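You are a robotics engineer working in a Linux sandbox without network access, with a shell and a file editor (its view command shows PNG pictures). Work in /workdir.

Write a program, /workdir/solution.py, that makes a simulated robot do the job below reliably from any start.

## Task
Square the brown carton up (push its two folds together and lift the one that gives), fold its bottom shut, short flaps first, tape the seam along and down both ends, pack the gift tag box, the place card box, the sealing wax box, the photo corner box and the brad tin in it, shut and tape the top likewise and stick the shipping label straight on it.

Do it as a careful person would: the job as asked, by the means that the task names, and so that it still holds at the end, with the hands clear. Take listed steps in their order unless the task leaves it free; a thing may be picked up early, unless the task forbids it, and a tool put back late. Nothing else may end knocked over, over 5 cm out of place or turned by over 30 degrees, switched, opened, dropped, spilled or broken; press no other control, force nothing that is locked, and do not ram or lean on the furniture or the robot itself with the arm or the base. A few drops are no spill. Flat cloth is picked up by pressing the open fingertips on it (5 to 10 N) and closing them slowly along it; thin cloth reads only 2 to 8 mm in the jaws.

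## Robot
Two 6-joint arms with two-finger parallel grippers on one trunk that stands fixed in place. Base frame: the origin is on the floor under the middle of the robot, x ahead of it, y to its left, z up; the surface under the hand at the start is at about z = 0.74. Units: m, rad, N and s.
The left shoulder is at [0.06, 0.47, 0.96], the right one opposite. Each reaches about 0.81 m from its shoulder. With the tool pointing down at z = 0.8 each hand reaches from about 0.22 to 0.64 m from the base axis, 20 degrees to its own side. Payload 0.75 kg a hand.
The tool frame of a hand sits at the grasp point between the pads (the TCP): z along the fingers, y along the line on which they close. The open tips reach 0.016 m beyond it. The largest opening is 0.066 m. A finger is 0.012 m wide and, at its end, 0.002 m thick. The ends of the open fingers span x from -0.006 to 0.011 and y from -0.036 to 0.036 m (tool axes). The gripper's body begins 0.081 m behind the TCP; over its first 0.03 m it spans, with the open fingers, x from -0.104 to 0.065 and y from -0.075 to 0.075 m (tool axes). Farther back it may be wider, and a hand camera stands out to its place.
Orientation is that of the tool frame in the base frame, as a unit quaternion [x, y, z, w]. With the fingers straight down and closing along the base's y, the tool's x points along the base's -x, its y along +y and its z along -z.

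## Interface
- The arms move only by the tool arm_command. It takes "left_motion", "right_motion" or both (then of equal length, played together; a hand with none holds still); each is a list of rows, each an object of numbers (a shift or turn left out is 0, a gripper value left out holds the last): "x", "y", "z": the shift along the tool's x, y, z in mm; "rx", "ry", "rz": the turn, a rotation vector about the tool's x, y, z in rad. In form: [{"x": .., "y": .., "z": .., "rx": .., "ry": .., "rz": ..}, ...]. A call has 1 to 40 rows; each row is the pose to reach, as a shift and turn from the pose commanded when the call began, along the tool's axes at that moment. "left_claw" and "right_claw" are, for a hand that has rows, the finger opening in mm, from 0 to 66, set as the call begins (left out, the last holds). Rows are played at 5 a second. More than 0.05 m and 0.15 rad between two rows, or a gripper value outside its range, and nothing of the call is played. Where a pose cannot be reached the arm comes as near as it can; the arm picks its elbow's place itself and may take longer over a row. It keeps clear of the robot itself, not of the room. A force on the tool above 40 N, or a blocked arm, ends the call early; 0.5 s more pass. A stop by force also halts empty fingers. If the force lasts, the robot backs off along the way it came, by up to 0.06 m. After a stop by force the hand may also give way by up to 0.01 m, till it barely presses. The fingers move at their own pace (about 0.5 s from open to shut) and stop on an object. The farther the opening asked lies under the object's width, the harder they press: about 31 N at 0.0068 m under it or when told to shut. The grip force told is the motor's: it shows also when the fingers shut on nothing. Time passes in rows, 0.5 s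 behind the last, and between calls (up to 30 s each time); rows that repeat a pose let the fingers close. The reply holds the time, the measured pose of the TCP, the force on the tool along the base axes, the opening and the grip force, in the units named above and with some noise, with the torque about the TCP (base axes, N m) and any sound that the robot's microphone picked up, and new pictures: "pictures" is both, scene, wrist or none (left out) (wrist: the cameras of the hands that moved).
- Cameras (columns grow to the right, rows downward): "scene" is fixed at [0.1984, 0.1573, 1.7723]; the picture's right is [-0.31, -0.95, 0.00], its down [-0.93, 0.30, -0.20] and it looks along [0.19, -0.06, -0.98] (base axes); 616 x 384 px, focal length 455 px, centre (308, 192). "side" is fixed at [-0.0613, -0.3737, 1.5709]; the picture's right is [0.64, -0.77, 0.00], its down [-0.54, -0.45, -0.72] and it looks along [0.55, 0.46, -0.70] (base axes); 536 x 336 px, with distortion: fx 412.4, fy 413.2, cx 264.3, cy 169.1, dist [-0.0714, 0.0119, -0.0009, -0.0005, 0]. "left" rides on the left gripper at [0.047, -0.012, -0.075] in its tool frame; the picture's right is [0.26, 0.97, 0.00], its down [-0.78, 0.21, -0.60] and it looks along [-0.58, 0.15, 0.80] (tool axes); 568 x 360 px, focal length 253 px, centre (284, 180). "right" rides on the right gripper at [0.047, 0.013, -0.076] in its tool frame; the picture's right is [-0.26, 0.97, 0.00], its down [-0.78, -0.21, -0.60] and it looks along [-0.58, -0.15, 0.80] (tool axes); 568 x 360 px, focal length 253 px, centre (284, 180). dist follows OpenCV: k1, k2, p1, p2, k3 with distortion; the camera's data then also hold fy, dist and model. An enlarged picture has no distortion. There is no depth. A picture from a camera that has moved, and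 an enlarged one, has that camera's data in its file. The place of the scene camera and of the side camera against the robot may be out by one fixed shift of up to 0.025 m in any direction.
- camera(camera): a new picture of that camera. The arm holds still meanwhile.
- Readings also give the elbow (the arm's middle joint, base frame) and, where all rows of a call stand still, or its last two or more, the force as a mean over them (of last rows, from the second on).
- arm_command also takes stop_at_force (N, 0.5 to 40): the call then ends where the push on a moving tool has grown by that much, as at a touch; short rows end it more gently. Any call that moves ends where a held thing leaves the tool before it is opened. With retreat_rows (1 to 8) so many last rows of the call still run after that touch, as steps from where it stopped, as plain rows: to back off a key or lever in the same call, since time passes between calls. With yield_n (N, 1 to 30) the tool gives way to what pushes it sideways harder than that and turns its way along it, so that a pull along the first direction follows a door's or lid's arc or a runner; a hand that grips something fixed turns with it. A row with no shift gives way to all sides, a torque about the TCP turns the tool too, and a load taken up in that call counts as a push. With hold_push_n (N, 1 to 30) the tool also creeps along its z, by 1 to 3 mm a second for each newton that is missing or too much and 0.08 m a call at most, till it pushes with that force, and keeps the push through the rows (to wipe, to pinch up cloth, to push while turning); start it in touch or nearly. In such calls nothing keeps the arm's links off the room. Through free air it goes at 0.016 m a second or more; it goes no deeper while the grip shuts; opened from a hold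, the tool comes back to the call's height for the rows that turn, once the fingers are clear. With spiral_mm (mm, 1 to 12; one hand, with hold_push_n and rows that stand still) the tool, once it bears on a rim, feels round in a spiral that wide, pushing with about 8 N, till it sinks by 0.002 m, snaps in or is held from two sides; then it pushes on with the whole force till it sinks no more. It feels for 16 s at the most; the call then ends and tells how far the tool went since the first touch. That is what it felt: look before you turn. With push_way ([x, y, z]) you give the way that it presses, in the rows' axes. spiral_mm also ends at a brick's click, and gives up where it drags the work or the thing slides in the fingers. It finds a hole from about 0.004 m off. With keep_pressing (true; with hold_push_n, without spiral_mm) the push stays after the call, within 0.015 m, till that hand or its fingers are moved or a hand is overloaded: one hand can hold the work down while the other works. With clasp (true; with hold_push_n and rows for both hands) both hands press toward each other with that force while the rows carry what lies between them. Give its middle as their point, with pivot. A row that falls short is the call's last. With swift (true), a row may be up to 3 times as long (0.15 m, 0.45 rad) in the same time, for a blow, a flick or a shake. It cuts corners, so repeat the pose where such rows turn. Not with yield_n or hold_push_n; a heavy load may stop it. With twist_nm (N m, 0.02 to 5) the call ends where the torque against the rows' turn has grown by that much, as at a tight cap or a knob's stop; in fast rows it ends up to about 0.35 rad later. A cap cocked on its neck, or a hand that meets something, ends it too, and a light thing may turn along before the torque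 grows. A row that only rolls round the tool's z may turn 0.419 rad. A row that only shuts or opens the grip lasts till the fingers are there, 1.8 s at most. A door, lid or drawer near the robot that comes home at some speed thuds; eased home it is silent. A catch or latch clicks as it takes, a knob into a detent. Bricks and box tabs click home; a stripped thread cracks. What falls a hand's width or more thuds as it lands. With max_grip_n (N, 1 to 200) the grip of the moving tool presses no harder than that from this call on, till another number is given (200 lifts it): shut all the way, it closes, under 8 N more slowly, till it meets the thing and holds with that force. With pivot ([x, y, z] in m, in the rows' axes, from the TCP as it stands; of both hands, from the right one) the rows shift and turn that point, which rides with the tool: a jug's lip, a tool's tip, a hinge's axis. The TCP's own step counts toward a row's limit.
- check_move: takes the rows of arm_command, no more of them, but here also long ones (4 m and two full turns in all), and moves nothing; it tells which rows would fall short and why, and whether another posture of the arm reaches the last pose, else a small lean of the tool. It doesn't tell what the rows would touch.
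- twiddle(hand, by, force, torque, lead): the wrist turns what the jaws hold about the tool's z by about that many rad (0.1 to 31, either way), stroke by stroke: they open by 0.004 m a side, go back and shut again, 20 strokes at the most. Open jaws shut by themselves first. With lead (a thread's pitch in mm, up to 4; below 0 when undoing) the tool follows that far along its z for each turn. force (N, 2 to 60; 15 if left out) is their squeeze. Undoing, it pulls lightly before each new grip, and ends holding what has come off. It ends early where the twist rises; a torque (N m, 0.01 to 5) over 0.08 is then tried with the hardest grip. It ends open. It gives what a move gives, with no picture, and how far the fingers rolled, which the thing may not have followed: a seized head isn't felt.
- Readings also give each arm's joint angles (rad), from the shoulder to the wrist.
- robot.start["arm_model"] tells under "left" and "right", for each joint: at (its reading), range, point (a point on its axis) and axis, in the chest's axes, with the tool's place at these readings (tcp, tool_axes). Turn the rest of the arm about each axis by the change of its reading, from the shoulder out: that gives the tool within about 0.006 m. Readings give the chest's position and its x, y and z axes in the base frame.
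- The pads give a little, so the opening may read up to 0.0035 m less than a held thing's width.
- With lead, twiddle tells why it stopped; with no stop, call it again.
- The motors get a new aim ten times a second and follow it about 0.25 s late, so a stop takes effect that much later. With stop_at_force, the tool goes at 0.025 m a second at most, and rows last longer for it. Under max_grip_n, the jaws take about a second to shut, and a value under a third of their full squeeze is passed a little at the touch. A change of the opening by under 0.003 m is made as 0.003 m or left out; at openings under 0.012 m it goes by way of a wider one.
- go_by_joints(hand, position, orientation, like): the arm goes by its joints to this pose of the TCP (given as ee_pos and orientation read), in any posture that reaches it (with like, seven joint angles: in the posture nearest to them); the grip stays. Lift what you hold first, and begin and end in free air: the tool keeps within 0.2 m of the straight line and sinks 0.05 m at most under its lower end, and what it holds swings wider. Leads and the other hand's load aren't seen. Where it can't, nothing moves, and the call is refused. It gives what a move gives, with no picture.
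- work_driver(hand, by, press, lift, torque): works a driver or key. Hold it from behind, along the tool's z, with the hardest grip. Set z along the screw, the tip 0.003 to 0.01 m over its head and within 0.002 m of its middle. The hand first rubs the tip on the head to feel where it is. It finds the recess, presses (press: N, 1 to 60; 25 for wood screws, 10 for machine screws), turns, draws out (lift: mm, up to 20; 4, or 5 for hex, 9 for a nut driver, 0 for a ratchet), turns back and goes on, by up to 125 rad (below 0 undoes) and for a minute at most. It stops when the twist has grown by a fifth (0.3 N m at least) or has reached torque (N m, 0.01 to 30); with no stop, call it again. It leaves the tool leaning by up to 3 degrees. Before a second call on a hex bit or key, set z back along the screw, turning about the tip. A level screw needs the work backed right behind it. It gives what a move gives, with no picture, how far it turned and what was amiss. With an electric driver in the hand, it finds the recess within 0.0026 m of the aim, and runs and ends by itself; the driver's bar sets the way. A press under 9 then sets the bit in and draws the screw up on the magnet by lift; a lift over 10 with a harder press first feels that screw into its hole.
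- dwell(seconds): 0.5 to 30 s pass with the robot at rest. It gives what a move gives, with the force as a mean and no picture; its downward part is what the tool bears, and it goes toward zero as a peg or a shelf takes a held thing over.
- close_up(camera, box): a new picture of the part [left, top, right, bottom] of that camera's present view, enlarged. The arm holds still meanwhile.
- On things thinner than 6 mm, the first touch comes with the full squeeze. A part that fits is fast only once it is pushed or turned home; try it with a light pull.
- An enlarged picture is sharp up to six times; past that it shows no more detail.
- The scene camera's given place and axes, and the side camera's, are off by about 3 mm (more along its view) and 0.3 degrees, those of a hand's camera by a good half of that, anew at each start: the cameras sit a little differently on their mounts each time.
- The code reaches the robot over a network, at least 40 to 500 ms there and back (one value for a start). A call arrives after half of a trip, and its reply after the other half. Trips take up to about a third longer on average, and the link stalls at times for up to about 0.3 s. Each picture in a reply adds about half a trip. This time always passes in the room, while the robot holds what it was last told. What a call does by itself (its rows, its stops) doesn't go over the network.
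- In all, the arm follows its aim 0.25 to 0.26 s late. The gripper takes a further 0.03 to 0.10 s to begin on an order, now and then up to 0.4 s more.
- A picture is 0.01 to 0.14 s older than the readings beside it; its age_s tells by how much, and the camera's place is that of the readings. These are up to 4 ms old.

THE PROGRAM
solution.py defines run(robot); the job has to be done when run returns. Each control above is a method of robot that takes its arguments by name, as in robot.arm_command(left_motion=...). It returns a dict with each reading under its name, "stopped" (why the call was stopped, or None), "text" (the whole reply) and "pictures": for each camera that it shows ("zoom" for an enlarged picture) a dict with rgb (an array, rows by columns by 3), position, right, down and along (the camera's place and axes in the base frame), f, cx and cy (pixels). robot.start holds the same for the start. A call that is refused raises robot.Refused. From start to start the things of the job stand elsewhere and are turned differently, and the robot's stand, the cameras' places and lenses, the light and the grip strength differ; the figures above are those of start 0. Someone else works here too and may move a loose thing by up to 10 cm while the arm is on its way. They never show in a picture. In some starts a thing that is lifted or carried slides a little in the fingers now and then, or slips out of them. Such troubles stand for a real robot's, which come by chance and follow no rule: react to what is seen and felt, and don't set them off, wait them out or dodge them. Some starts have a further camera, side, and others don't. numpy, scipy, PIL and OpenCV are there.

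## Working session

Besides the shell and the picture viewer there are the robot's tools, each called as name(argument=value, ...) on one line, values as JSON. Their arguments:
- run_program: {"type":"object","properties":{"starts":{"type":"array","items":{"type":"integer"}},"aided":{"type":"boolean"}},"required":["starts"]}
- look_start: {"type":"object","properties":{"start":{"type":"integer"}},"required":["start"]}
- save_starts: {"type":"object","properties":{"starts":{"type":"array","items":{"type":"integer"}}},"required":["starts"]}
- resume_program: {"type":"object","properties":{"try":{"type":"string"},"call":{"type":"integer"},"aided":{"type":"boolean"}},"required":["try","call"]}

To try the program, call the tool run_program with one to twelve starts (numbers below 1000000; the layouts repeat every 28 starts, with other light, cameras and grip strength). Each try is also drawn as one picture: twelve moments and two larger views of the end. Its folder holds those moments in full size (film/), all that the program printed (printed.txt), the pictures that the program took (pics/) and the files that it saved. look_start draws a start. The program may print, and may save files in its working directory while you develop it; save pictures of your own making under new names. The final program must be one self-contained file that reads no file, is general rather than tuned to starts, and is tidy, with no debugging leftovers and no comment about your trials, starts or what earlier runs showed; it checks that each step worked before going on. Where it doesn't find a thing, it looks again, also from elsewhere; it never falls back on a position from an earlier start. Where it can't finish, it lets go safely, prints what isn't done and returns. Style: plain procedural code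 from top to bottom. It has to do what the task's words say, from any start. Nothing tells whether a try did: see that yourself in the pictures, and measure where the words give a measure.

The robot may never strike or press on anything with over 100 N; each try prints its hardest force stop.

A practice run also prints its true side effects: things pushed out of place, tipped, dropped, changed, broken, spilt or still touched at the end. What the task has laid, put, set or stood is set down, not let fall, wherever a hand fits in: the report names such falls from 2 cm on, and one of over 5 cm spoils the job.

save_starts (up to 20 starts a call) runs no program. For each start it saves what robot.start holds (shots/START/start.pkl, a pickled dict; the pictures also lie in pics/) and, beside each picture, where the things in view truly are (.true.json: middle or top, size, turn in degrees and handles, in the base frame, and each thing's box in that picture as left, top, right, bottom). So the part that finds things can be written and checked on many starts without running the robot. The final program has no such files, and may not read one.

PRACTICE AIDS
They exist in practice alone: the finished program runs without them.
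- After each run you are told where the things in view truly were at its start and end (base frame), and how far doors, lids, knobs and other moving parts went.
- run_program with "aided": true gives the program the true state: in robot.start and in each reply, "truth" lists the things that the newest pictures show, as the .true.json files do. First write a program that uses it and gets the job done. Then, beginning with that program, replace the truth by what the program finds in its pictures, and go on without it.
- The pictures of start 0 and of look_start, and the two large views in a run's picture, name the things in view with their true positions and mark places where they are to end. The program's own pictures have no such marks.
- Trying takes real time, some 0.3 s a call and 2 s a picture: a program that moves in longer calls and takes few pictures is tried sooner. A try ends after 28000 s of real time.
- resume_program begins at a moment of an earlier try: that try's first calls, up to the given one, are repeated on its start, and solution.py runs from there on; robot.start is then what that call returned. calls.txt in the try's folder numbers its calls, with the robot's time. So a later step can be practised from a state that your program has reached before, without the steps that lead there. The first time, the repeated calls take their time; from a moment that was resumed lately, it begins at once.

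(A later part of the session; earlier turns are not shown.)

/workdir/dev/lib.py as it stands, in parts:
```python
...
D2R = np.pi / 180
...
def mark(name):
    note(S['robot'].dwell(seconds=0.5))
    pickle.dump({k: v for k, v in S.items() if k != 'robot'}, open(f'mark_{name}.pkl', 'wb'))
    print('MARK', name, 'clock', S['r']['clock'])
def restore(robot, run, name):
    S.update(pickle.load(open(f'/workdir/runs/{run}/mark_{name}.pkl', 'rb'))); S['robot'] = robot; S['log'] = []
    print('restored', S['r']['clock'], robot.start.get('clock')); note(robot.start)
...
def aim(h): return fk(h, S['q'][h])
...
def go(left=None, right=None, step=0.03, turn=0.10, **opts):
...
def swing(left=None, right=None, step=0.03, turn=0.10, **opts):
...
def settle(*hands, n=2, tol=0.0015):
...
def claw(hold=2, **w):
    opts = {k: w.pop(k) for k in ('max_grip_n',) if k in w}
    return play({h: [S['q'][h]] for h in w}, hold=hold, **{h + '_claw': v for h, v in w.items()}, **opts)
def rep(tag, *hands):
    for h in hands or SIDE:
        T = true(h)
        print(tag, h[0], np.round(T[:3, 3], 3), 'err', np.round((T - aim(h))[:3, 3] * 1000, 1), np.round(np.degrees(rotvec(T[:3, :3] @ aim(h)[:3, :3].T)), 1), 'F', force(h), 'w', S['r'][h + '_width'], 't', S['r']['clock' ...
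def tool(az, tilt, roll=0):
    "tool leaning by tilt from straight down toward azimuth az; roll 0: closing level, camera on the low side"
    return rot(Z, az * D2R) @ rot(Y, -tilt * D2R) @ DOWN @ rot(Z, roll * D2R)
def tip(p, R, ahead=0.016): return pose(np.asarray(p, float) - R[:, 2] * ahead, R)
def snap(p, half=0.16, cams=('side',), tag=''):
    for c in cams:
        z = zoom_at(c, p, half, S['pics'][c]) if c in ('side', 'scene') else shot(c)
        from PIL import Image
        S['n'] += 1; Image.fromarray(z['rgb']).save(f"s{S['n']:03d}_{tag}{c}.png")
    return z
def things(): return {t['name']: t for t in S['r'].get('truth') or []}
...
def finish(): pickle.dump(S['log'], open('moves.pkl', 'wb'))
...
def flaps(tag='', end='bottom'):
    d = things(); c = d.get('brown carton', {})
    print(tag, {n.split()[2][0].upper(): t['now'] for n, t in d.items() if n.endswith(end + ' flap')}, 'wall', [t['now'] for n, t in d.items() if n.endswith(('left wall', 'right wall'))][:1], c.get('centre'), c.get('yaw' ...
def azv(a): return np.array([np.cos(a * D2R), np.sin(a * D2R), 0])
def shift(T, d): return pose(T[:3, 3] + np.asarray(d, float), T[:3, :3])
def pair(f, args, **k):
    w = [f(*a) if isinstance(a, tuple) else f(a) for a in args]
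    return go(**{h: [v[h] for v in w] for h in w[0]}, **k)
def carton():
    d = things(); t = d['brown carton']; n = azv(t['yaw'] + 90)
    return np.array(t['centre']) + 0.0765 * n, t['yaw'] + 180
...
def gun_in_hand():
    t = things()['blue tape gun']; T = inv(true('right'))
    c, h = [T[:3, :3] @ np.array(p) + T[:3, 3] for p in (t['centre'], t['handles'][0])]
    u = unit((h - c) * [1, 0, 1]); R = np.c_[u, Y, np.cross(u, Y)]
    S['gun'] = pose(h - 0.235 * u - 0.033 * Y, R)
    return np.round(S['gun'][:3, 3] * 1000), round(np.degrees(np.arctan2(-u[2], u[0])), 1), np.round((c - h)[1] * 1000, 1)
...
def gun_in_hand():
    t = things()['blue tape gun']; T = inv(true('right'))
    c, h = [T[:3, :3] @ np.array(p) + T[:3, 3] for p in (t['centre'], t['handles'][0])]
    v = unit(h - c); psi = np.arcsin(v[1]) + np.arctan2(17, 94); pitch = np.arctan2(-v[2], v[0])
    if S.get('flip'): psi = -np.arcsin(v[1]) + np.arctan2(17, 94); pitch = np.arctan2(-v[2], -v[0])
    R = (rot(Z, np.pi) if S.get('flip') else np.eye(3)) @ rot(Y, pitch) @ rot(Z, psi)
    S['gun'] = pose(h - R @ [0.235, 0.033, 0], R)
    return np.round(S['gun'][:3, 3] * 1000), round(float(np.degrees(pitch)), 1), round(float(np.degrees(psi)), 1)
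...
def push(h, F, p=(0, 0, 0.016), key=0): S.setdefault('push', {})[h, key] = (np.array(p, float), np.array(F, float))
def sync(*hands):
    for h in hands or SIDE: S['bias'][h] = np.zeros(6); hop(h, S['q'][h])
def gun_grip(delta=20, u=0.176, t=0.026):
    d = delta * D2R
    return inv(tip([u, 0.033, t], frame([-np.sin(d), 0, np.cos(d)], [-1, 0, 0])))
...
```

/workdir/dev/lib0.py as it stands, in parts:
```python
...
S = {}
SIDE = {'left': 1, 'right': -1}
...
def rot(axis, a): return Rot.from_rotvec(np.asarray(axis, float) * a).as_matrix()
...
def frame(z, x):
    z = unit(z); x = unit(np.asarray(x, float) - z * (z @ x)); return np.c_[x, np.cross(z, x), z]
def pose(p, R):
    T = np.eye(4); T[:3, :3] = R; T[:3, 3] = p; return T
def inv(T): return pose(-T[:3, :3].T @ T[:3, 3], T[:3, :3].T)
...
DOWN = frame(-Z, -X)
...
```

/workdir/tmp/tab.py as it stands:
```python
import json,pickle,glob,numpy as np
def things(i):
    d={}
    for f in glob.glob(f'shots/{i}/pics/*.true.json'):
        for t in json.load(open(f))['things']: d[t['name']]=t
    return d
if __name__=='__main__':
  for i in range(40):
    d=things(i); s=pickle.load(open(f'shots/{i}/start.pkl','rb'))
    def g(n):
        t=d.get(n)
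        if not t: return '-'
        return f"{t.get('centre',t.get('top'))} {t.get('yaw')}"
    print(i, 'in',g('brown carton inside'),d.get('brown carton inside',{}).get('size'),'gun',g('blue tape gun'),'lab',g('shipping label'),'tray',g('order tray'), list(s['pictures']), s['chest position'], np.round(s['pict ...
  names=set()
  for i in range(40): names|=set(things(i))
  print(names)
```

View /workdir/start0/pics/000_scene.png

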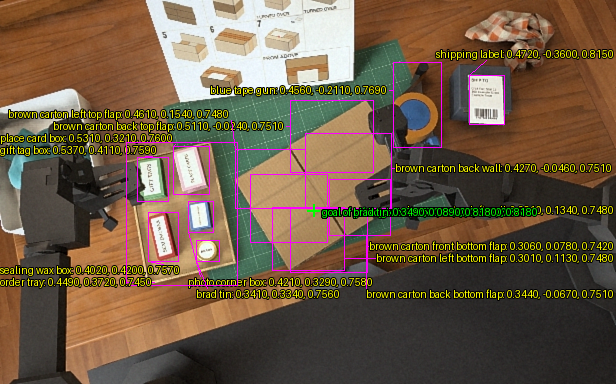

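```bash
cd /workdir; tail -8 runs/060_start5/calls.txt; cat runs/060_start5/printed.txt; echo; for r in 021 023 032 036; do echo "== $r"; cat runs/${r}*/solution.py; done; ls runs | tail -5
```

```text
54 109.0 s arm_command
55 110.4 s arm_command
56 114.4 s arm_command
57 117.0 s arm_command
58 118.6 s arm_command
59 123.2 s arm_command
60 123.5 s close_up
61 125.0 s dwell
restored 102.2 102.2
out {'L': 64.4, 'B': 0.0, 'F': 0.3, 'R': 62.9} wall [87.8] [0.348, 0.027, 0.864] -90.0 90 123.2
MARK set clock 125.0
Traceback (most recent call last):
  File "solution.py", line 19, in run
    go(left=H(0.1)); go(left=H(0.03)); settle('left')
    ~~^^^^^^^^^^^^^
  File "/workdir/dev/lib.py", line 73, in go
    for j in range(k): qs[h].append(solve(h, between(w[i], w[i + 1], (j + 1) / k), qs[h][-1]))
                                    ~~~~~^^^^^^^^^^^^^^^^^^^^^^^^^^^^^^^^^^^^^^^^^^^^^^^^^^^^
  File "/workdir/dev/lib.py", line 29, in solve
    if q is None: raise ValueError(f'out of reach {h} {T[:3,3]} {T[:3,2]}')
                  ^^^^^^^^^^^^^^^^^^^^^^^^^^^^^^^^^^^^^^^^^^^^^^^^^^^^^^^^^
ValueError: out of reach left [0.4273 0.0533 1.0303] [ 0.0291  0.     -0.9996]

== 021
import sys; sys.path.insert(0, '/workdir/dev')
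from lib import *
def run(robot):
    restore(robot, '017_start5', '60')
    c = [0.43, 0.05, 0.82]
    RL = tool(-90, 32, -90); RR = tool(90, 32, 90)
    x = 0.415
    def yB(a): return np.interp(a, [60, 85], [0.0, -0.05])
    def C(a, dz=0.006): return np.array([x, yB(a) - 0.15 * np.cos(a * D2R), 0.7435 + 0.15 * np.sin(a * D2R) - dz])
    def look(tag):
        snap(c, 0.2); d = things(); print(tag, d['brown carton']['centre'], d['brown carton']['yaw'], [t['now'] for n, t in d.items() if n.endswith('left wall') or n.endswith('right wall')][:1], np.round((true('right') - aim('right'))[:3, 3] * 1000), S['r']['clock']); return d
    aa = range(65, 96, 5)
    go(left=[tip([x - 0.01, yB(a) + 0.218, 0.742], RL) for a in aa], right=[tip(C(a), RR) for a in aa], step=0.01); look('95')
    go(left=[tip([x, 0.195, 0.76], RL), tip([x, 0.25, 0.85], RL), tip([x, 0.4, 0.9], RL)], step=0.02); d = look('left away')
    mark('95')
    a0 = 100
    for top in (120, 135, 150, 165):
        go(right=[tip(C(a, np.interp(a, [100, 130], [0.006, 0])), tool(90, np.interp(a, [100, 150], [32, 45]), 90)) for a in range(a0, top + 1, 5)], step=0.01); d = look(f'at {top}')
        a0 = top + 5
        if top < 150: continue
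        go(right=[tip(C(a, 0), tool(90, np.interp(a, [100, 150], [32, 45]), 90)) for a in range(top, 95, -5)] + [tip(C(95, -0.03), RR)], step=0.01); d = look(f'rel {top}')
        break
    mark('sq')
    finish()
== 023
import sys; sys.path.insert(0, '/workdir/dev')
from lib import *
def run(robot):
    restore(robot, '021_start5', 'sq')
    c0 = np.array([0.445, 0.063, 0.8185]); cam = [0.43, 0.05, 0.86]
    def both(c, t, gap, up=0):
        return {h: clasp_pose(h, c + up * Z, Y, rot(Y, t * D2R) @ X, 35, gap, (0.035, 0)) for h in SIDE}
    go(right=pose([0.35, -0.2, 1.0], aim('right')[:3, :3]), left=pose([0.35, 0.35, 1.0], aim('left')[:3, :3]))
    swing(**both(c0, 0, 0.04, 0.12), left_claw=46, right_claw=46)
    go(**both(c0, 0, 0.015))
    go(**both(c0, 0, -0.007), step=0.005); mark('clasp')
    c1 = np.array([0.43, 0.02, 0.91]); c2 = np.array([0.43, 0.02, 0.74 + 0.124])
    w = [both(c0 + 0.04 * Z, 0, -0.007)] + [both(c0 + 0.04 * Z + (c1 - c0 - 0.04 * Z) * min(1, t / 30), t, -0.007) for t in range(15, 91, 15)]
    for v in w[:5]:
        go(**v, step=0.01); rep('t'); snap(cam, 0.2); print(things()['brown carton']['centre'], things()['brown carton']['tilt'])
    finish()
== 032
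import sys; sys.path.insert(0, '/workdir/dev')
from lib import *
def run(robot):
    restore(robot, '023_start5', 'clasp')
    c0 = np.array([0.453, 0.063, 0.8185]); cam = [0.43, 0.05, 0.88]
    def both(c, t, gap=-0.008, phi=10):
        return {h: clasp_pose(h, c - 0.007 * X * (gap < 0), Y, rot(Y, t * D2R) @ X, phi, gap, (0.035, 0)) for h in SIDE}
    def look(t):
        snap(cam, 0.2); d = things()['brown carton']; print(t, d['centre'], d['tilt'], d['yaw'], *[np.round((true(h) - aim(h))[:3, 3] * 1000) for h in SIDE]); return d
    c1 = np.array([0.43, 0.02, 0.90]); c2 = np.array([0.42, 0.02, 0.74 + 0.124])
    go(**both(c0, 0, 0.012, 35), step=0.005); go(**both(c0, 0, 0.012)); go(**both(c0, 0), step=0.005)
    w = [both(c0 + 0.04 * Z, 0)] + [both(c0 + 0.04 * Z + (c1 - c0 - 0.04 * Z) * min(1, t / 30), t) for t in range(5, 91, 5)]
    go(**{h: [v[h] for v in w] for h in SIDE}, step=0.015); look('turned')
    go(**both(c2, 90), step=0.008); look('down'); hinges()
    go(**both(c2, 90, 0.03), step=0.008); go(**both(c2 + 0.1 * Z, 90, 0.1)); snap(cam, 0.25); hinges()
    mark('stand')
    finish()
== 036
import sys; sys.path.insert(0, '/workdir/dev')
from lib import *
def run(robot):
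    restore(robot, '032_start5', 'stand')
    c = np.array([0.424, 0.022, 0.911]); cam = [0.43, 0.02, 0.92]
    def ends(y, z, w=0.066, th=90, c=c):
        a = azv(th); n = azv(th - 90)
        return {h: tip(c + s * a * (y + w / 2) + 0.02 * n + Z * z, tool(th - 90, 10, 0)) for h, s in SIDE.items()}
    swing(**ends(0.16, 0.10), left_claw=66, right_claw=66)
    go(**ends(0.135, 0.045)); snap(cam, 0.17); flaps('start')
    pair(ends, [(0.11 - 0.042 * np.sin(b * D2R) + 0.008 * np.cos(b * D2R), 0.042 * np.cos(b * D2R) + 0.004) for b in range(0, 131, 10)], step=0.008); snap(cam, 0.17); flaps('130')
    go(**ends(0.108 - 0.033, -0.025)); settle('left', 'right')
    claw(left=14, right=14); snap(cam, 0.17); flaps('14'); rep('')
    claw(left=8, right=8); snap(cam, 0.17); flaps('8'); rep('')
    claw(right=66); go(right=shift(aim('right'), Z * 0.12)); swing(right=pose([0.33, -0.3, 1.05], DOWN)); snap(cam, 0.17); flaps('rel')
    go(left=[ends(0.108 - 0.033, -0.024, th=t)['left'] for t in range(90, 136, 5)], step=0.01, turn=0.05); snap(cam, 0.2); flaps('yawed')
    claw(left=66); go(left=shift(aim('left'), Z * 0.12)); snap(cam, 0.2); flaps('rel')
    mark('yawed')
    c, th = carton(); c[2] = 0.913; n = azv(th - 90); print(c, th)
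    def both(b, r=0.058, t=0.004, tilt=48):
        b *= D2R
        return {h: tip(c + s * n * (0.075 - r * np.sin(b) + t * np.cos(b)) + Z * (r * np.cos(b) + t * np.sin(b)), tool(th - 60 + 90 * (1 + s), tilt, 0)) for h, s in SIDE.items()}
    swing(**{h: shift(T, Z * 0.07) for h, T in both(0, t=0.035).items()}, left_claw=0, right_claw=0)
    go(**both(0, t=0.035)); snap(cam, 0.2); flaps('start')
    pair(both, range(0, 46, 5), step=0.008); snap(cam, 0.2); flaps('45')
    pair(both, range(45, 91, 5), step=0.008); snap(cam, 0.2); flaps('90'); rep('')
    pair(both, range(90, 99, 4), step=0.008); snap(cam, 0.2); flaps('98'); rep('')
    pair(both, range(90, 19, -10), step=0.01); snap(cam, 0.2); flaps('rel')
    go(**{h: shift(aim(h), Z * 0.05 + SIDE[h] * Y * 0.04) for h in SIDE})
    swing(left=pose([0.35, 0.3, 1.05], DOWN), right=pose([0.33, -0.3, 1.0], DOWN))
    snap([0.45, -0.25, 0.77], 0.15)
    print(things().get('blue tape gun'))
    mark('long')
    finish()
056_start5
057_start5
058_start5
059_start5
060_start5
```

```bash
cd /workdir; cat tmp/tab2.py; python3 tmp/tab2.py | head -40; cat runs/051*/solution.py; cat shots/5/pics/000_scene.true.json | head -c 5000
```

```text
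import sys; sys.path.insert(0,'tmp')
from tab import *
for i in range(30):
    d=things(i); s=pickle.load(open(f'shots/{i}/start.pkl','rb'))
    def g(n):
        t=d.get(n)
        if not t: return '      -       '
        c=t.get('centre',t.get('top')); return '%3d %4d %4d'%(c[0]*1000,c[1]*1000,t.get('yaw',0))
    sc=s['pictures']['scene']
    print('%2d'%i,'| in',g('brown carton inside'),'| gun',g('blue tape gun'),'| lab',g('shipping label'),'| tray',g('order tray'),'| sheet',g('carton leaflet'),'| cam',np.round(sc['position'],2),int(sc['f']),'S' if 'side' in s['pictures'] else '', s['chest position'][2])
print([ (n,t.get('size')) for i in range(40) for n,t in things(i).items() if n in('carton leaflet','label feeder')][:3])
 0 | in 349   89  -76 | gun 456 -211   -1 | lab 472 -360 -111 | tray 449  372  -94 | sheet       -        | cam [0.2  0.16 1.77] 454 S 0.9599
 1 | in 377   23  -77 | gun       -        | lab 352 -470  -78 | tray 434  286  -89 | sheet       -        | cam [0.22 0.06 1.77] 399 S 0.9601
 2 | in 371  145  -96 | gun       -        | lab 409 -375 -106 | tray       -        | sheet       -        | cam [0.01 0.16 2.08] 527 S 0.96
 3 | in 343  118  -77 | gun       -        | lab 397 -362  -98 | tray 436  390  -89 | sheet       -        | cam [0.   0.13 2.09] 527 S 0.9599
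 4 | in 406   57  -87 | gun       -        | lab 345 -457  -67 | tray 435  345  -90 | sheet       -        | cam [0.21 0.11 1.79] 399 S 0.96
 5 | in 388   90  -90 | gun 446 -265    0 | lab 414 -425  -90 | tray 435  345  -90 | sheet       -        | cam [-0.02  0.11  2.08] 527 S 0.9598
 6 | in 387    5  -76 | gun       -        | lab 439 -502  -94 | tray 493  280  -90 | sheet       -        | cam [ 0.34 -0.37  1.77] 308 S 0.96
 7 | in 381   52 -101 | gun       -        | lab 360 -463 -125 | tray 390  286  -90 | sheet       -        | cam [0.32 0.01 2.15] 467 S 0.96
 8 | in 438  190  -90 | gun 496 -164    0 | lab 464 -325  -90 | tray 485  445  -90 | sheet       -        | cam [ 0.2  -0.18  1.73] 356 S 0.9599
 9 | in 408   27  -93 | gun       -        | lab 456 -488 -110 | tray 493  290  -89 | sheet       -        | cam [0.23 0.03 1.79] 463 S 0.9598
10 | in 452  114  -87 | gun       -        | lab 566 -380 -105 | tray 527  379  -87 | sheet       -        | cam [ 0.27 -0.04  1.79] 489 S 0.96
11 | in 388   90  -90 | gun       -        | lab 369 -461  -60 | tray       -        | sheet       -        | cam [0.26 0.21 1.8 ] 279 S 0.9599
12 | in 403   99 -105 | gun       -        | lab 341 -435 -102 | tray 434  327  -90 | sheet       -        | cam [0.24 0.01 1.79] 483 S 0.9601
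13 | in 438   90  -90 | gun       -        | lab 464 -425  -90 | tray 485  345  -90 | sheet       -        | cam [ 0.19 -0.04  1.77] 508 S 0.96
14 | in 424  157  -83 | gun 418 -193   -6 | lab 448 -367 -113 | tray 435  395  -90 | sheet       -        | cam [0.16 0.27 1.74] 410 S 0.9598
15 | in 394  148  -90 | gun 413 -232    2 | lab 365 -387  -82 | tray 432  388  -91 | sheet       -        | cam [0.16 0.14 1.79] 477 S 0.9599
16 | in 431  160 -109 | gun 408 -209    6 | lab 396 -366  -87 | tray 431  389  -88 | sheet       -        | cam [0.22 0.04 1.78] 527 S 0.96
17 | in 451   74 -121 | gun 520 -252   15 | lab 474 -436  -90 | tray 482  334  -88 | sheet       -        | cam [ 0.57 -0.    1.8 ] 389 S 0.96
18 | in 380   85 -113 | gun       -        | lab 390 -417 -109 | tray 430  331   88 | sheet       -        | cam [0.18 0.1  1.77] 361 S 0.9603
19 | in 453  -33  -82 | gun       -        | lab 486 -547  -97 | tray 535  245  -90 | sheet       -        | cam [0.32 0.07 1.8 ] 459 S 0.9599
20 | in 438   51 -101 | gun 487 -289   -2 | lab 511 -458  -91 | tray       -        | sheet       -        | cam [0.2  0.16 1.97] 521 S 0.96
21 | in 394  172  -69 | gun 519 -157    3 | lab 509 -352  -73 | tray 471  432  -87 | sheet       -        | cam [0.18 0.1  1.78] 464 S 0.96
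22 | in 387   94  -93 | gun 415 -242    0 | lab 399 -458  -75 | tray 435  345  -90 | sheet       -        | cam [ 0.11 -0.17  2.14] 527 S 0.9602
23 | in 364   79  -82 | gun       -        | lab 357 -417  -86 | tray 435  345  -90 | sheet       -        | cam [0.17 0.04 1.78] 485 S 0.9599
24 | in 422  115  -91 | gun       -        | lab 437 -438  -72 | tray 480  343  -90 | sheet       -        | cam [ 0.25 -0.09  1.79] 485 S 0.96
25 | in 417  -29  -81 | gun       -        | lab 525 -532 -116 | tray 485  245  -90 | sheet       -        | cam [ 0.31 -0.42  1.76] 332 S 0.96
26 | in 362  122  -71 | gun 414 -199  -12 | lab 483 -405  -55 | tray 443  390  -91 | sheet       -        | cam [0.19 0.09 1.82] 451 S 0.96
27 | in 434   26  -91 | gun       -        | lab 493 -509  -73 | tray 482  288  -93 | sheet       -        | cam [ 0.62 -0.04  1.83] 437 S 0.9599
28 | in 349   89  -76 | gun       -        | lab 472 -360 -111 | tray 449  372  -94 | sheet       -        | cam [0.25 0.14 1.79] 434 S 0.96
29 | in 377   23  -77 | gun       -        | lab 352 -470  -78 | tray       -        | sheet       -        | cam [0.04 0.13 2.08] 527 S 0.9598
[]
import sys; sys.path.insert(0, '/workdir/dev')
from lib import *
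def run(robot):
    restore(robot, '048_start5', 'held')
    c, th = carton(); c[2] = 0.9135; a = azv(th); c -= 0.003 * a; cam = c - 0.12 * a - 0.02 * Z
    G = lambda s, z, lean: gun_pose(c + s * a + z * Z, th, lean)
    L = -86
    go(right=G(-0.15, -0.07, L)); gunlook('near', c, th, cam, update=True)
    go(right=G(-0.135, -0.07, L)); settle('right')
    for i, f in enumerate((3, 5, 5, 5, 5, 5)):
        push('right', f * a, roller()); go(right=G(-0.126, -0.07 + 0.011 * i, L), step=0.004); gunlook(f, c, th, cam, 0.08)
    push('right', 0 * a); go(right=G(-0.15, 0.01, L), step=0.005); gunlook('off', c, th, cam); rep('', 'right')
    finish()
{"time_s": 0.0, "things": [{"name": "brown carton", "centre": [0.43, 0.09, 0.742], "size": [0.22, 0.096, 0.004], "yaw": -90.0, "tilt": 0, "foot_top_z": [0.74, 0.743]}, {"name": "gift tag box", "centre": [0.52, 0.39, 0.759], "size": [0.052, 0.09, 0.028], "yaw": -93.0, "tilt": 0, "foot_top_z": [0.745, 0.773], "box": [149, 183, 173, 221]}, {"name": "brown carton inside", "top": [0.388, 0.09, 0.818], "size": [0.208, 0.138], "yaw": -90.0}, {"name": "place card box", "centre": [0.52, 0.3, 0.76], "size": [0.055, 0.095, 0.03], "yaw": -87.0, "tilt": 0, "foot_top_z": [0.745, 0.775], "box": [179, 173, 209, 214]}, {"name": "sealing wax box", "centre": [0.385, 0.39, 0.757], "size": [0.04, 0.1, 0.024], "yaw": -87.0, "tilt": 0, "foot_top_z": [0.745, 0.769], "box": [156, 229, 181, 272]}, {"name": "photo corner box", "centre": [0.41, 0.3, 0.758], "size": [0.045, 0.06, 0.026], "yaw": -93.0, "tilt": 0, "foot_top_z": [0.745, 0.771], "box": [191, 219, 212, 246]}, {"name": "brad tin", "centre": [0.33, 0.3, 0.756], "size": [0.046, 0.046, 0.022], "yaw": -90.0, "tilt": 0, "foot_top_z": [0.745, 0.767], "box": [197, 253, 217, 272]}, {"name": "shipping label",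 "centre": [0.414, -0.425, 0.815], "size": [0.076, 0.114, 0.0], "yaw": -90.0, "tilt": 0, "foot_top_z": [0.814, 0.816], "box": [451, 138, 493, 184]}, {"name": "brown carton back bottom flap", "centre": [0.344, -0.06, 0.751], "handles": [[0.314, -0.096, 0.751]], "moves": "turns", "axis": [0.0, -1.0, 0.0], "pivot": [0.382, -0.06, 0.751], "now": 0.0, "shut_open": [90.0, 0.0], "box": [299, 203, 385, 248]}, {"name": "brown carton back wall", "centre": [0.43, -0.06, 0.751], "moves": "turns", "axis": [-1.0, 0.0, 0.0], "pivot": [0.43, -0.17, 0.749], "now": 178.0, "shut_open": [90.0, 0.0], "box": [289, 177, 379, 222]}, {"name": "order tray", "centre": [0.435, 0.345, 0.745], "size": [0.2, 0.29, 0.011], "yaw": -90.0, "tilt": 0, "foot_top_z": [0.74, 0.751], "box": [138, 170, 232, 292]}, {"name": "brown carton front bottom flap", "centre": [0.344, 0.09, 0.742], "handles": [[0.314, 0.126, 0.742]], "moves": "turns", "axis": [0.0, 1.0, 0.0], "pivot": [0.382, 0.09, 0.742], "now": 0.0, "shut_open": [90.0, 0.0], "box": [249, 222, 330, 263]}, {"name": "brown carton back top flap", "centre": [0.517, -0.06, 0.751], "handles": [[0.547, -0.06, 0.751]], "moves": "turns", "axis": [0.0, 1.0, 0.0], "pivot": [0.479, -0.06, 0.751], "now": 0.0, "shut_open": [90.0, 0.0], "box": [284, 152, 338, 187]}, {"name": "brown carton left bottom flap", "centre": [0.348, 0.125, 0.748], "handles": [[0.318, 0.101, 0.749]], "moves": "turns", "axis": [0.0, -1.0, 0.03], "pivot": [0.386, 0.125, 0.748], "now": 0.0, "shut_open": [90.0, 0.0], "box": [243, 220, 303, 261]}, {"name": "brown carton left wall", "centre": [0.43, 0.125, 0.748], "moves": "turns", "axis": [-1.0, 0.0, 0.0], "pivot": [0.43, 0.05, 0.749], "now": 2.0, "shut_open": [90.0, 0.0], "box": [235, 189, 297, 234]}, {"name": "blue tape gun", "centre": [0.446, -0.265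, 0.769], "size": [0.307, 0.125, 0.058], "yaw": 0.0, "tilt": 0, "foot_top_z": [0.74, 0.798], "handles": [[0.352, -0.282, 0.769]], "box": [381, 112, 435, 224]}]}
```

```bash
cd /workdir; for r in 047 048 052 056; do echo "== $r"; cat runs/${r}*/solution.py; cat runs/${r}*/printed.txt | cut -c1-220; done; cat dev/mont.py; ls runs/051*/ runs/051*/film | head -40
```

```text
== 047
import sys; sys.path.insert(0, '/workdir/dev')
from lib import *
def run(robot):
    restore(robot, '036_start5', 'yawed'); sync()
    cam = [0.43, 0.02, 0.92]
    c, th = carton(); c[2] = 0.913; c[0] -= 0.01; th = 143; n = azv(th - 90)
    def at(d, z, tilt=48): return {h: tip(c + s * n * d + Z * z, tool(th - 65 + 90 * (1 + s), tilt, 0)) for h, s in SIDE.items()}
    def both(b, r=0.058, t=0.004):
        b *= D2R
        return at(0.075 - r * np.sin(b) + t * np.cos(b), r * np.cos(b) + t * np.sin(b))
    swing(**at(0.15, 0.12), left_claw=0, right_claw=0)
    go(**at(0.15, 0.02)); go(**at(0.075, 0.012), step=0.008); snap(cam, 0.2); flaps('aligned')
    go(**at(0.09, 0.058)); pair(both, range(0, 96, 5), step=0.008); snap(cam, 0.2); flaps('95'); rep('')
    pair(both, range(90, 19, -10), step=0.01); snap(cam, 0.2); flaps('rel')
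    go(**{h: shift(aim(h), Z * 0.05 + SIDE[h] * Y * 0.04) for h in SIDE})
    swing(left=pose([0.35, 0.3, 1.05], DOWN), right=pose([0.33, -0.3, 1.0], DOWN))
    snap([0.45, -0.25, 0.77], 0.15)
    mark('long')
    g = things()['blue tape gun']; u = -azv(g['yaw']); R = frame(-Z, u)
    W = pose(np.array(g['handles'][0]) - R @ [0.235, 0.033, 0], R)
    S['gun'] = gun_grip(); S['flip'] = True; K = inv(S['gun']); G = W @ K; p = G[:3, 3]
    swing(right=shift(G, Z * 0.08), right_claw=50); go(right=G, step=0.015); settle('right'); rep('at', 'right')
    claw(right=0, hold=4); snap(p, 0.2); print('grip', gun_in_hand(), S['r']['right_width'], S['r']['right_grip_force'])
    def raised(gam, yaw=0, up=0):
        Rg = rot(Z, yaw * D2R) @ R @ rot(Y, gam * D2R)
        T = pose([0, 0, 0], Rg) @ K
        low = (Rg @ [-0.0125, 0, 0.029])[2]
        return pose(np.r_[p[:2], 0.741 + T[2, 3] - low + up + gam * 0.0001], T[:3, :3])
    push('right', [0, 0, 4.9], S['gun'][:3, :3] @ [0.133, 0.045, 0] + S['gun'][:3, 3], 'load')
    go(right=[raised(a) for a in range(0, 46, 5)], step=0.015); snap(p + Z * 0.1, 0.2); print('45', gun_in_hand()); rep('', 'right')
    go(right=raised(45, 0, 0.12), step=0.02); snap(p + Z * 0.2, 0.25); print('up', gun_in_hand()); rep('', 'right')
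    go(right=[raised(45 + 45 * t, -127 * t, 0.12) for t in np.linspace(0, 1, 12)]); snap(p + Z * 0.25, 0.25); print('turned', gun_in_hand(), S['q']['right']); rep('', 'right'); snap(0, 0, ('right',))
    mark('gun')
    finish()
restored 137.3 137.3
aligned {'F': 5.9, 'B': 4.9, 'L': 95.7, 'R': 94.1} wall [87.4] [0.373, -0.028, 0.864] -61.0 90 149.0
95 {'F': 90.4, 'B': 90.4, 'L': 95.6, 'R': 94.1} wall [87.4] [0.379, -0.037, 0.864] -52.0 90 155.6
 l [0.427 0.045 0.931] err [ 0.1 -2.9  8.1] [-0.9 -0.5  0.1] F [ 4.1 -1.7  9.3] w 0.0 t 155.6
 r [ 0.402 -0.001  0.93 ] err [0.4 1.9 7.9] [ 0.7 -0.7 -0.2] F [2.2 0.7 8.2] w 0.0 t 155.6
rel {'F': 46.4, 'B': 47.1, 'L': 95.6, 'R': 94.1} wall [87.5] [0.379, -0.037, 0.864] -52.0 90 159.9
MARK long clock 169.0
at r [ 0.412 -0.253  0.76 ] err [1.4 1.1 1.5] [ 0.5 -0.2 -0.6] F [-2.1  0.   8.1] w 0.051 t 180.3
grip (array([175.,  30.,  55.]), 20.0, -0.3) 0.0219 24.0
45 (array([171.,  30.,  66.]), 25.7, -0.1)
 r [ 0.41  -0.252  0.896] err [-0.7  1.9  0.5] [1.1 0.4 0. ] F [-12.7  -5.3  -3. ] w 0.0219 t 186.7
up (array([165.,  31.,  80.]), 30.3, 0.1)
 r [ 0.412 -0.254  1.015] err [ 0.9 -0.1 -0.2] [1.3 0.7 0.2] F [ 2.2  1.3 -9.9] w 0.0219 t 189.2
turned (array([155.,  28.,  90.]), 31.4, -0.6) [ 0.3898 -0.3245  2.3471  1.7964  0.3472 -1.9385]
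 r [ 0.413 -0.256  1.064] err [ 2.5 -1.3 -0.4] [ 0.3  0.5 -0.2] F [13.2  2.  -3.1] w 0.0219 t 197.4
MARK gun clock 199.8
== 048
import sys; sys.path.insert(0, '/workdir/dev')
from lib import *
def run(robot):
    restore(robot, '047_start5', 'gun')
    snap([0.45, -0.1, 1.0], 0.25); gun_in_hand()
    c, th = carton(); c[2] = 0.913; a = azv(th); cam = c - 0.12 * a - 0.02 * Z
    hold = lambda s, z: tip(c + s * a + z * Z, tool(th + 180, 40, 0))
    G = lambda s, z, lean: gun_pose(c + s * a + z * Z, th, lean)
    swing(left=hold(0.04, 0.09), left_claw=66); go(left=hold(0.04, 0.04)); go(left=hold(0.04, 0.0), step=0.01); push('left', [0, 0, -10]); go(left=hold(0.04, 0.0), hold=2); rep('', 'left')
    swing(right=G(-0.17, 0.0, 0)); go(right=G(-0.15, -0.055, -55)); gunlook('near', c, th, cam, update=True); flaps()
    go(right=G(-0.135, -0.06, -55)); settle('right')
    mark('held')
    for i, f in enumerate((0, 2, 4, 6, 8, 11, 14)):
        push('right', f * a, roller()); go(right=G(-0.125, -0.06 + 0.005 * i, -55), step=0.003); gunlook(f, c, th, cam)
    push('right', 0 * a); go(right=G(-0.15, -0.02, -55), step=0.005); gunlook('off', c, th, cam)
    finish()
restored 199.8 199.8
 l [0.408 0.046 0.93 ] err [ 0.1 -3.2  4.7] [-0.8 -0.7 -0.2] F [-1.1  0.6 20.9] w 0.0648 t 207.8
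near grip (31.8, 0.1) roller [-152.    7.  -39.] lean -57 skew [-2.  1.] [-15.1  -1.6  -0.4] [0.4383 0.0091] 128.0
 {'L': 95.6, 'B': 90.4, 'F': 90.5, 'R': 94.1} wall [87.5] [0.378, -0.038, 0.864] -52.0 90 213.2
MARK held clock 218.2
0 grip (31.7, -0.5) roller [-130.    2.  -62.] lean -54 skew [-0.  0.] [ 18.1   0.1 -10.2] [0.4383 0.0091] 128.0
2 grip (32.1, -1.5) roller [-130.    2.  -63.] lean -53 skew [-1. -0.] [  6.7  -5.1 -12.1] [0.4383 0.0091] 128.0
4 grip (31.2, -7.3) roller [-130.    1.  -69.] lean -47 skew [ 1. -0.] [  7.9  -5.5 -11.6] [0.4383 0.0091] 128.0
6 grip (30.8, -11.0) roller [-131.    1.  -75.] lean -43 skew [ 2. -0.] [  7.3  -7.6 -11.6] [0.4383 0.0091] 128.0
8 grip (31.5, -13.2) roller [-131.    4.  -76.] lean -40 skew [2. 0.] [  9.2 -10.  -12.6] [0.4383 0.0091] 128.0
11 grip (32.2, -18.6) roller [-131.   11.  -80.] lean -35 skew [3. 1.] [ 19.  -10.9 -11.9] [0.4383 0.0091] 128.0
14 grip (30.7, -17.1) roller [-131.    5.  -77.] lean -36 skew [4. 0.] [ 14.  -17.3 -13. ] [0.4373 0.0091] 128.0
off grip (30.7, -9.6) roller [-245.   -2.  -74.] lean -38 skew [-4.  0.] [-15.6   0.9  -0.9] [0.4383 0.0091] 128.0
== 052
import sys; sys.path.insert(0, '/workdir/dev')
from lib import *
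def run(robot):
    setup(robot, 5)
    hop('right', PARK['right']); hop('left', PARK['left'])
    out = {}
    out['scene'] = zoom_at('scene', [0.52, -0.27, 0.76], 0.08, S['pics']['scene'])
    out['side'] = zoom_at('side', [0.52, -0.27, 0.76], 0.08, S['pics']['side'])
    for i, (p, az, tilt) in enumerate((([0.56, -0.29, 0.87], 0, 36), ([0.56, -0.33, 0.85], 60, 70))):
        swing(right=pose(p, tool(az, tilt, 180)) if i else pose([0.6, -0.3, 0.88], tool(0, 36, 180))); settle('right')
        pic = shot('right'); pic['T'] = true('right'); pic['R'] = read('right'); out[f'w{i}'] = pic
    pickle.dump(out, open('gun.pkl', 'wb'))
STOPPED stopped in row 14 (right hand): the force on the tool passed its limit at 40 N (the readings are from after the stop); the commanded pose is now the measured one
== 056
import sys; sys.path.insert(0, '/workdir/dev')
from lib import *
def run(robot):
    restore(robot, '050_start5', 'end')
    c, th = carton(); c[2] = 0.9135; a = azv(th); c -= 0.003 * a
    G = lambda s, z, lean: gun_pose(c + s * a + z * Z, th, lean)
    def P(span, al, lean):
        b = (al + lean) * D2R - np.arcsin(0.0125 / span)
        return G(0.1135 + span * np.cos(b), -span * np.sin(b), lean)
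    def say(tag):
        W = true('right') @ S['gun']; d = W[:3, 3] - c - 0.1135 * a; s, z = d @ a, d[2]; sp = np.hypot(s, z); L = np.degrees(np.arctan2(W[:3, 0] @ a, W[2, 0]))
        print(tag, 'span', round(sp * 1000), 'alpha', round(np.degrees(np.arctan2(-z, s) + np.arcsin(0.0125 / sp)) - L), force('right'))
    e = c + 0.14 * a - 0.01 * Z
    R = tool(th + 90, 40, 180) 
    hop('left', pose(e + np.array([0.13, 0.14, 0.05]), tool(th + 100, 75, 180)))
    push('right', 0 * Z); go(right=G(0.135, 0.02, -20), step=0.008)
    for sp, al in ((0.05, 15), (0.07, 15), (0.085, 15), (0.1, 15), (0.115, 15)):
        go(right=P(sp, al, -20), step=0.005); say((sp, al))
    snap(e, cams=('left',))
    for sp, al in ((0.118, 22), (0.121, 27), (0.124, 32), (0.127, 36), (0.13, 40)):
        go(right=P(sp, al, -20), step=0.005); say((sp, al)); snap(e, cams=('left',))
    go(right=G(0.2, 0.05, -20)); snap(e, cams=('left',))
    finish()
restored 249.6 249.6
(0.05, 15) span 53 alpha 8 [ -5.7 -14.4  -7.2]
(0.07, 15) span 71 alpha 10 [ -6.1 -16.   -7.8]
(0.085, 15) span 87 alpha 10 [ -6.4 -16.   -7.9]
TEXT 261.1 ['heard: snap']
(0.1, 15) span 102 alpha 12 [ -6.2 -17.1  -8.3]
(0.115, 15) span 117 alpha 12 [ -6.3 -17.2  -8.3]
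(0.118, 22) span 119 alpha 18 [0.9 1.1 1.7]
(0.121, 27) span 122 alpha 24 [0.5 1.7 1.5]
(0.124, 32) span 125 alpha 29 [1.  0.9 0.9]
(0.127, 36) span 127 alpha 33 [0.5 1.7 1.6]
(0.13, 40) span 129 alpha 37 [1.6 0.8 1.9]
import sys,glob
from PIL import Image, ImageDraw
# usage: mont out cols scale files...
out,cols,sc=sys.argv[1],int(sys.argv[2]),float(sys.argv[3]); fs=sys.argv[4:]
ims=[Image.open(f).convert('RGB') for f in fs]
w=int(max(i.width for i in ims)*sc); h=int(max(i.height for i in ims)*sc)
M=Image.new('RGB',(w*cols,h*((len(ims)+cols-1)//cols)))
for j,(im,f) in enumerate(zip(ims,fs)):
    im=im.resize((int(im.width*sc),int(im.height*sc)),Image.LANCZOS); d=ImageDraw.Draw(im); t=f.split('/')[-1][:-4]
    d.rectangle([0,0,6*len(t)+2,11],fill='black'); d.text((1,0),t,fill='yellow')
    M.paste(im,((j%cols)*w,(j//cols)*h))
M.save(out)
runs/051_start5/:
calls.txt
film
film.png
moves.pkl
pics
printed.txt
s032_side.png
s033_side.png
s034_side.png
s035_side.png
s036_side.png
s037_side.png
s038_side.png
s039_side.png
solution.py

runs/051_start5/film:
00_217s.png
01_217s.png
02_217s.png
03_229s.png
04_229s.png
05_229s.png
06_229s.png
07_229s.png
08_229s.png
09_238s.png
10_238s.png
11_238s.png
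```

```bash
cd /workdir
cat > solution.py <<'E'
import sys; sys.path.insert(0, '/workdir/dev')
from lib import *
def run(robot):
    restore(robot, '047_start5', 'long'); sync()
    snap([0.45, -0.1, 0.85], 0.3); g = things()['blue tape gun']
    c, th = carton(); c[2] = 0.913
    hold = lambda c, th, s, z: tip(c + s * azv(th) + z * Z, tool(th + 180, 40, 0))
    swing(left=hold(c, th, 0.03, 0.09), left_claw=66); go(left=hold(c, th, 0.03, 0.04)); go(left=hold(c, th, 0.03, 0.0), step=0.01); push('left', [0, 0, -10]); go(left=hold(c, th, 0.03, 0.0), hold=2)
    c1 = np.array([0.425, 0.0, 0.913])
    go(left=[hold(c + (c1 - c) * t, th + (141 - th) * t, 0.03, 0) for t in np.linspace(0, 1, 8)], step=0.01); snap(c, 0.2); print('dragged', carton()); flaps(); rep('', 'left')
    u = -azv(g['yaw']); R = frame(-Z, u)
    W = pose(np.array(g['handles'][0]) - R @ [0.235, 0.033, 0], R)
    S['gun'] = gun_grip(8, 0.18, 0.026); S['flip'] = True; K = inv(S['gun']); G = W @ K; p = G[:3, 3]
    swing(right=shift(G, Z * 0.08), right_claw=50); go(right=G, step=0.015); settle('right'); rep('at', 'right')
    claw(right=0, hold=4); snap(p, 0.2); print('grip', gun_in_hand(), S['r']['right_width'], S['r']['right_grip_force'])
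    def raised(gam, yaw=0, up=0):
        Rg = rot(Z, yaw * D2R) @ R @ rot(Y, gam * D2R)
        T = pose([0, 0, 0], Rg) @ K
        low = (Rg @ [-0.0125, 0, 0.029])[2]
        return pose(np.r_[p[:2] + (T[:2, 3] - (R @ K[:3, 3])[:2]) * 0.0, 0.739 + T[2, 3] - low + up], T[:3, :3])
    push('right', [0, 0, 3.6], [0, 0, 0], 'load')
    go(right=[raised(a) for a in range(0, 61, 5)], step=0.015); snap(p + Z * 0.1, 0.2); print('60', gun_in_hand()); rep('', 'right')
    push('right', [0, 0, 4.9], S['gun'][:3, :3] @ [0.133, 0.045, 0] + S['gun'][:3, 3], 'load')
    go(right=[raised(70, 0, 0.02), raised(80, 0, 0.04)], step=0.02); snap(p + Z * 0.2, 0.25); print('up', gun_in_hand()); rep('', 'right')
    go(right=[raised(80 + 10 * min(1, 3 * t), -129 * t, 0.04) for t in np.linspace(0, 1, 12)]); snap(p + Z * 0.2, 0.25); print('turned', gun_in_hand(), S['q']['right']); rep('', 'right'); snap(0, 0, ('right',))
    mark('gun')
    finish()
E
```

```text
(no output)
```

resume_program(try="047_start5", call=90, aided=true)

```text
start 5: the program crashed; ended at 199 s after 15 calls; force stops 0; side effects: order carton back bottom is still touched; order carton front bottom is still touched; order tape gun is still touched; picture: runs/061_start5/film.png
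truly, at the start (base frame, m): brown carton middle [0.43, 0.09, 0.742], turned -90.0 degrees; gift tag box middle [0.52, 0.39, 0.759], turned -93.0 degrees; brown carton inside top [0.388, 0.09, 0.818], turned -90.0 degrees; place card box middle [0.52, 0.3, 0.76], turned -87.0 degrees; sealing wax box middle [0.385, 0.39, 0.757], turned -87.0 degrees; photo corner box middle [0.41, 0.3, 0.758], turned -93.0 degrees; brad tin middle [0.33, 0.3, 0.756], turned -90.0 degrees; shipping label middle [0.414, -0.425, 0.815], turned -90.0 degrees; brown carton back bottom flap middle [0.344, -0.06, 0.751], turned to 0.0 degrees (shut 90.0, open 0.0); brown carton back wall middle [0.43, -0.06, 0.751], turned to 178.0 degrees (shut 90.0, open 0.0); order tray middle [0.435, 0.345, 0.745], turned -90.0 degrees; brown carton front bottom flap middle [0.344, 0.09, 0.742], turned to 0.0 degrees (shut 90.0, open 0.0); brown carton back top flap middle [0.517, -0.06, 0.751], turned to 0.0 degrees (shut 90.0, open 0.0); brown carton left bottom flap middle [0.348, 0.125, 0.748], turned to 0.0 degrees (shut 90.0, open 0.0); brown carton left wall middle [0.43, 0.125, 0.748], turned to 2.0 degrees (shut 90.0, open 0.0); blue tape gun middle [0.446, -0.265, 0.769], turned 0.0 degrees
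truly, at the end (base frame, m): brown carton middle [0.365, -0.049, 0.862], turned -52.0 degrees; gift tag box middle [0.52, 0.39, 0.759], turned -93.0 degrees; brown carton inside top [0.425, -0.002, 0.905], turned -52.0 degrees; place card box middle [0.52, 0.3, 0.76], turned -87.0 degrees; sealing wax box middle [0.385, 0.39, 0.757], turned -87.0 degrees; photo corner box middle [0.41, 0.3, 0.758], turned -93.0 degrees; brad tin middle [0.33, 0.3, 0.756], turned -90.0 degrees; shipping label middle [0.414, -0.425, 0.815], turned -90.0 degrees; brown carton left bottom flap middle [0.38, 0.056, 0.903], turned to 95.5 degrees (shut 90.0, open 0.0); brown carton back bottom flap middle [0.456, 0.021, 0.911], turned to 90.6 degrees (shut 90.0, open 0.0); brown carton front bottom flap middle [0.394, -0.026, 0.91], turned to 90.6 degrees (shut 90.0, open 0.0); blue tape gun middle [0.442, -0.24, 0.888], turned -11.0 degrees; brown carton left wall middle [0.357, 0.086, 0.863], turned to 89.7 degrees (shut 90.0, open 0.0); brown carton back wall middle [0.486, 0.045, 0.864], turned to 90.3 degrees (shut 90.0, open 0.0); brown carton right bottom flap middle [0.47, -0.06, 0.904], turned to 94.6 degrees (shut 90.0, open 0.0); brown carton right wall middle [0.494, -0.09, 0.863], turned to 89.7 degrees (shut 90.0, open 0.0)
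truly, parts that move: brown carton back bottom flap turns from 90 (shut) to 0 (open) degrees: 0 at the start, 0 to 90.6 on the way, 90.6 at the end; brown carton back wall turns from 90 (shut) to 0 (open) degrees: 178 at the start, 90.2 to 178 on the way, 90.3 at the end; brown carton front bottom flap turns from 90 (shut) to 0 (open) degrees: 0 at the start, 0 to 90.6 on the way, 90.6 at the end; brown carton back top flap turns from 90 (shut) to 0 (open) degrees: 0 at the start, 0 to 0 on the way, 0 at the end; brown carton left bottom flap turns from 90 (shut) to 0 (open) degrees: 0 at the start, 0 to 95.7 on the way, 95.5 at the end; brown carton left wall turns from 90 (shut) to 0 (open) degrees: 2 at the start, 2 to 89.8 on the way, 89.7 at the end; brown carton right bottom flap turns from 90 (shut) to 0 (open) degrees: 94.1 at the start, 94.1 to 94.6 on the way, 94.6 at the end; brown carton left top flap turns from 90 (shut) to 0 (open) degrees: -0 at the start, -0 to -0 on the way, -0 at the end
restored 169.0 169.0
dragged (array([ 0.4253, -0.0009,  0.862 ]), 128.0)
 {'L': 95.6, 'B': 90.6, 'F': 90.6, 'R': 94.1} wall [89.8] [0.365, -0.048, 0.862] -52.0 89 181.7
 l [0.399 0.028 0.929] err [5.6 2.3 4.1] [ 0.1 -0.6 -0.2] F [-3.4 13.6 16.9] w 0.0659 t 181.7
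at r [ 0.41  -0.254  0.76 ] err [0.  0.4 1.3] [-0.  -0.2  0. ] F [-0.8 -1.2 10.2] w 0.0494 t 191.3
grip (array([182.,  30.,  18.]), 8.3, 0.3) 0.0219 24.2
60 (array([179.,  31.,  27.]), 12.9, -0.0)
 r [ 0.41  -0.253  0.917] err [-0.1  0.9  0.2] [-0.3 -0.7 -0.3] F [-17.6  -5.4  -4. ] w 0.0219 t 198.4
Traceback (most recent call last):
  File "solution.py", line 24, in run
    go(right=[raised(70, 0, 0.02), raised(80, 0, 0.04)], step=0.02); snap(p + Z * 0.2, 0.25); print('up', gun_in_hand()); rep('', 'right')
    ~~^^^^^^^^^^^^^^^^^^^^^^^^^^^^^^^^^^^^^^^^^^^^^^^^^^^^^^^^^^^^^
  File "/workdir/dev/lib.py", line 77, in go
    return play({h: v[1:] for h, v in qs.items()}, **opts)
  File "/workdir/dev/lib.py", line 44, in play
    if m < -0.02: raise ValueError(f'LIMIT {h} {m} {min(v, key=margin)}')
                  ^^^^^^^^^^^^^^^^^^^^^^^^^^^^^^^^^^^^^^^^^^^^^^^^^^^^^^^
ValueError: LIMIT right -0.20769654575808172 [ 0.3281  0.9118  0.8631  0.771   2.4241 -2.3413]
```

```bash
cd /workdir; cat > dev/steps.py <<'E'
from lib import *
def reyaw(c, th, c1, th1):
    def H(c, th, back=0.0, up=0.0):
        R = tool(th + 180, 45, 0)
        return shift(tip(c - 0.075 * azv(th - 90) + 0.075 * azv(th) + 0.04 * Z, R), -back * R[:, 2] + up * Z)
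    swing(left=H(c, th, 0.03, 0.07), left_claw=40); go(left=H(c, th), step=0.015); settle('left'); claw(left=0, hold=3); rep('pinch', 'left')
    go(left=[H(c + (c1 - c) * t, th + (th1 - th) * t) for t in np.linspace(0, 1, 10)], step=0.01, turn=0.05); settle('left')
    claw(left=30); go(left=H(c1, th1, 0.03, 0.07), step=0.02)
def longflaps(c, th):
    n = azv(th - 90)
    def at(d, z, tilt=48): return {h: tip(c + s * n * d + Z * z, tool(th - 65 + 90 * (1 + s), tilt, 0)) for h, s in SIDE.items()}
    def both(b, r=0.058, t=0.004):
        b *= D2R
        return at(0.075 - r * np.sin(b) + t * np.cos(b), r * np.cos(b) + t * np.sin(b))
    swing(**at(0.12, 0.12), left_claw=0, right_claw=0)
    go(**at(0.10, 0.058)); pair(both, range(0, 96, 5), step=0.01)
    pair(both, range(90, 19, -10), step=0.02)
    go(**{h: shift(aim(h), Z * 0.05 + SIDE[h] * Y * 0.04) for h in SIDE})
def pickgun(g, th, delta=4):
    u = -azv(g['yaw']); R = frame(-Z, u)
    W = pose(np.array(g['handles'][0]) - R @ [0.235, 0.033, 0], R)
    S['gun'] = gun_grip(delta, 0.18, 0.026); S['flip'] = True; K = inv(S['gun']); G = W @ K; p = G[:3, 3]
    swing(right=shift(G, Z * 0.08), right_claw=50); go(right=G, step=0.015); settle('right')
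    claw(right=0, hold=4)
    def raised(gam, yaw=0, up=0):
        Rg = rot(Z, yaw * D2R) @ R @ rot(Y, gam * D2R)
        T = pose([0, 0, 0], Rg) @ K
        low = (Rg @ [-0.0125, 0, 0.029])[2]
        return pose(np.r_[p[:2], 0.739 + T[2, 3] - low + up], T[:3, :3])
    push('right', [0, 0, 3.6], [0, 0, 0], 'load')
    go(right=[raised(a) for a in range(0, 61, 5)], step=0.015)
    push('right', [0, 0, 4.9], S['gun'][:3, :3] @ [0.133, 0.045, 0] + S['gun'][:3, 3], 'load')
    go(right=[raised(60, -15, 0.07)] + [raised(60 + 30 * min(1, 1.5 * t), -15 + (th - 255 - g['yaw']) * t, 0.09) for t in np.linspace(0, 1, 12)]); snap(p + Z * 0.2, 0.25); print('turned', gun_in_hand(), S['q']['right'])
E
cat > solution.py <<'E'
import sys; sys.path.insert(0, '/workdir/dev')
from steps import *
def run(robot):
    restore(robot, '036_start5', 'yawed'); sync()
    c, th = carton(); c[2] = 0.913
    reyaw(c, th, np.array([0.42, -0.005, 0.913]), 142); snap(c, 0.2); print('reyaw', c, th, carton()); flaps()
    c, th = carton(); c[2] = 0.913
    longflaps(c, th)
    swing(left=pose([0.35, 0.3, 1.05], DOWN), right=pose([0.33, -0.3, 1.0], DOWN))
    snap([0.45, -0.1, 0.85], 0.3); g = things()['blue tape gun']; print('long', carton()); flaps()
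    c, th = carton(); c[2] = 0.913
    mark('long')
    pickgun(g, th)
    mark('gun')
    finish()
E
```

```text
(no output)
```

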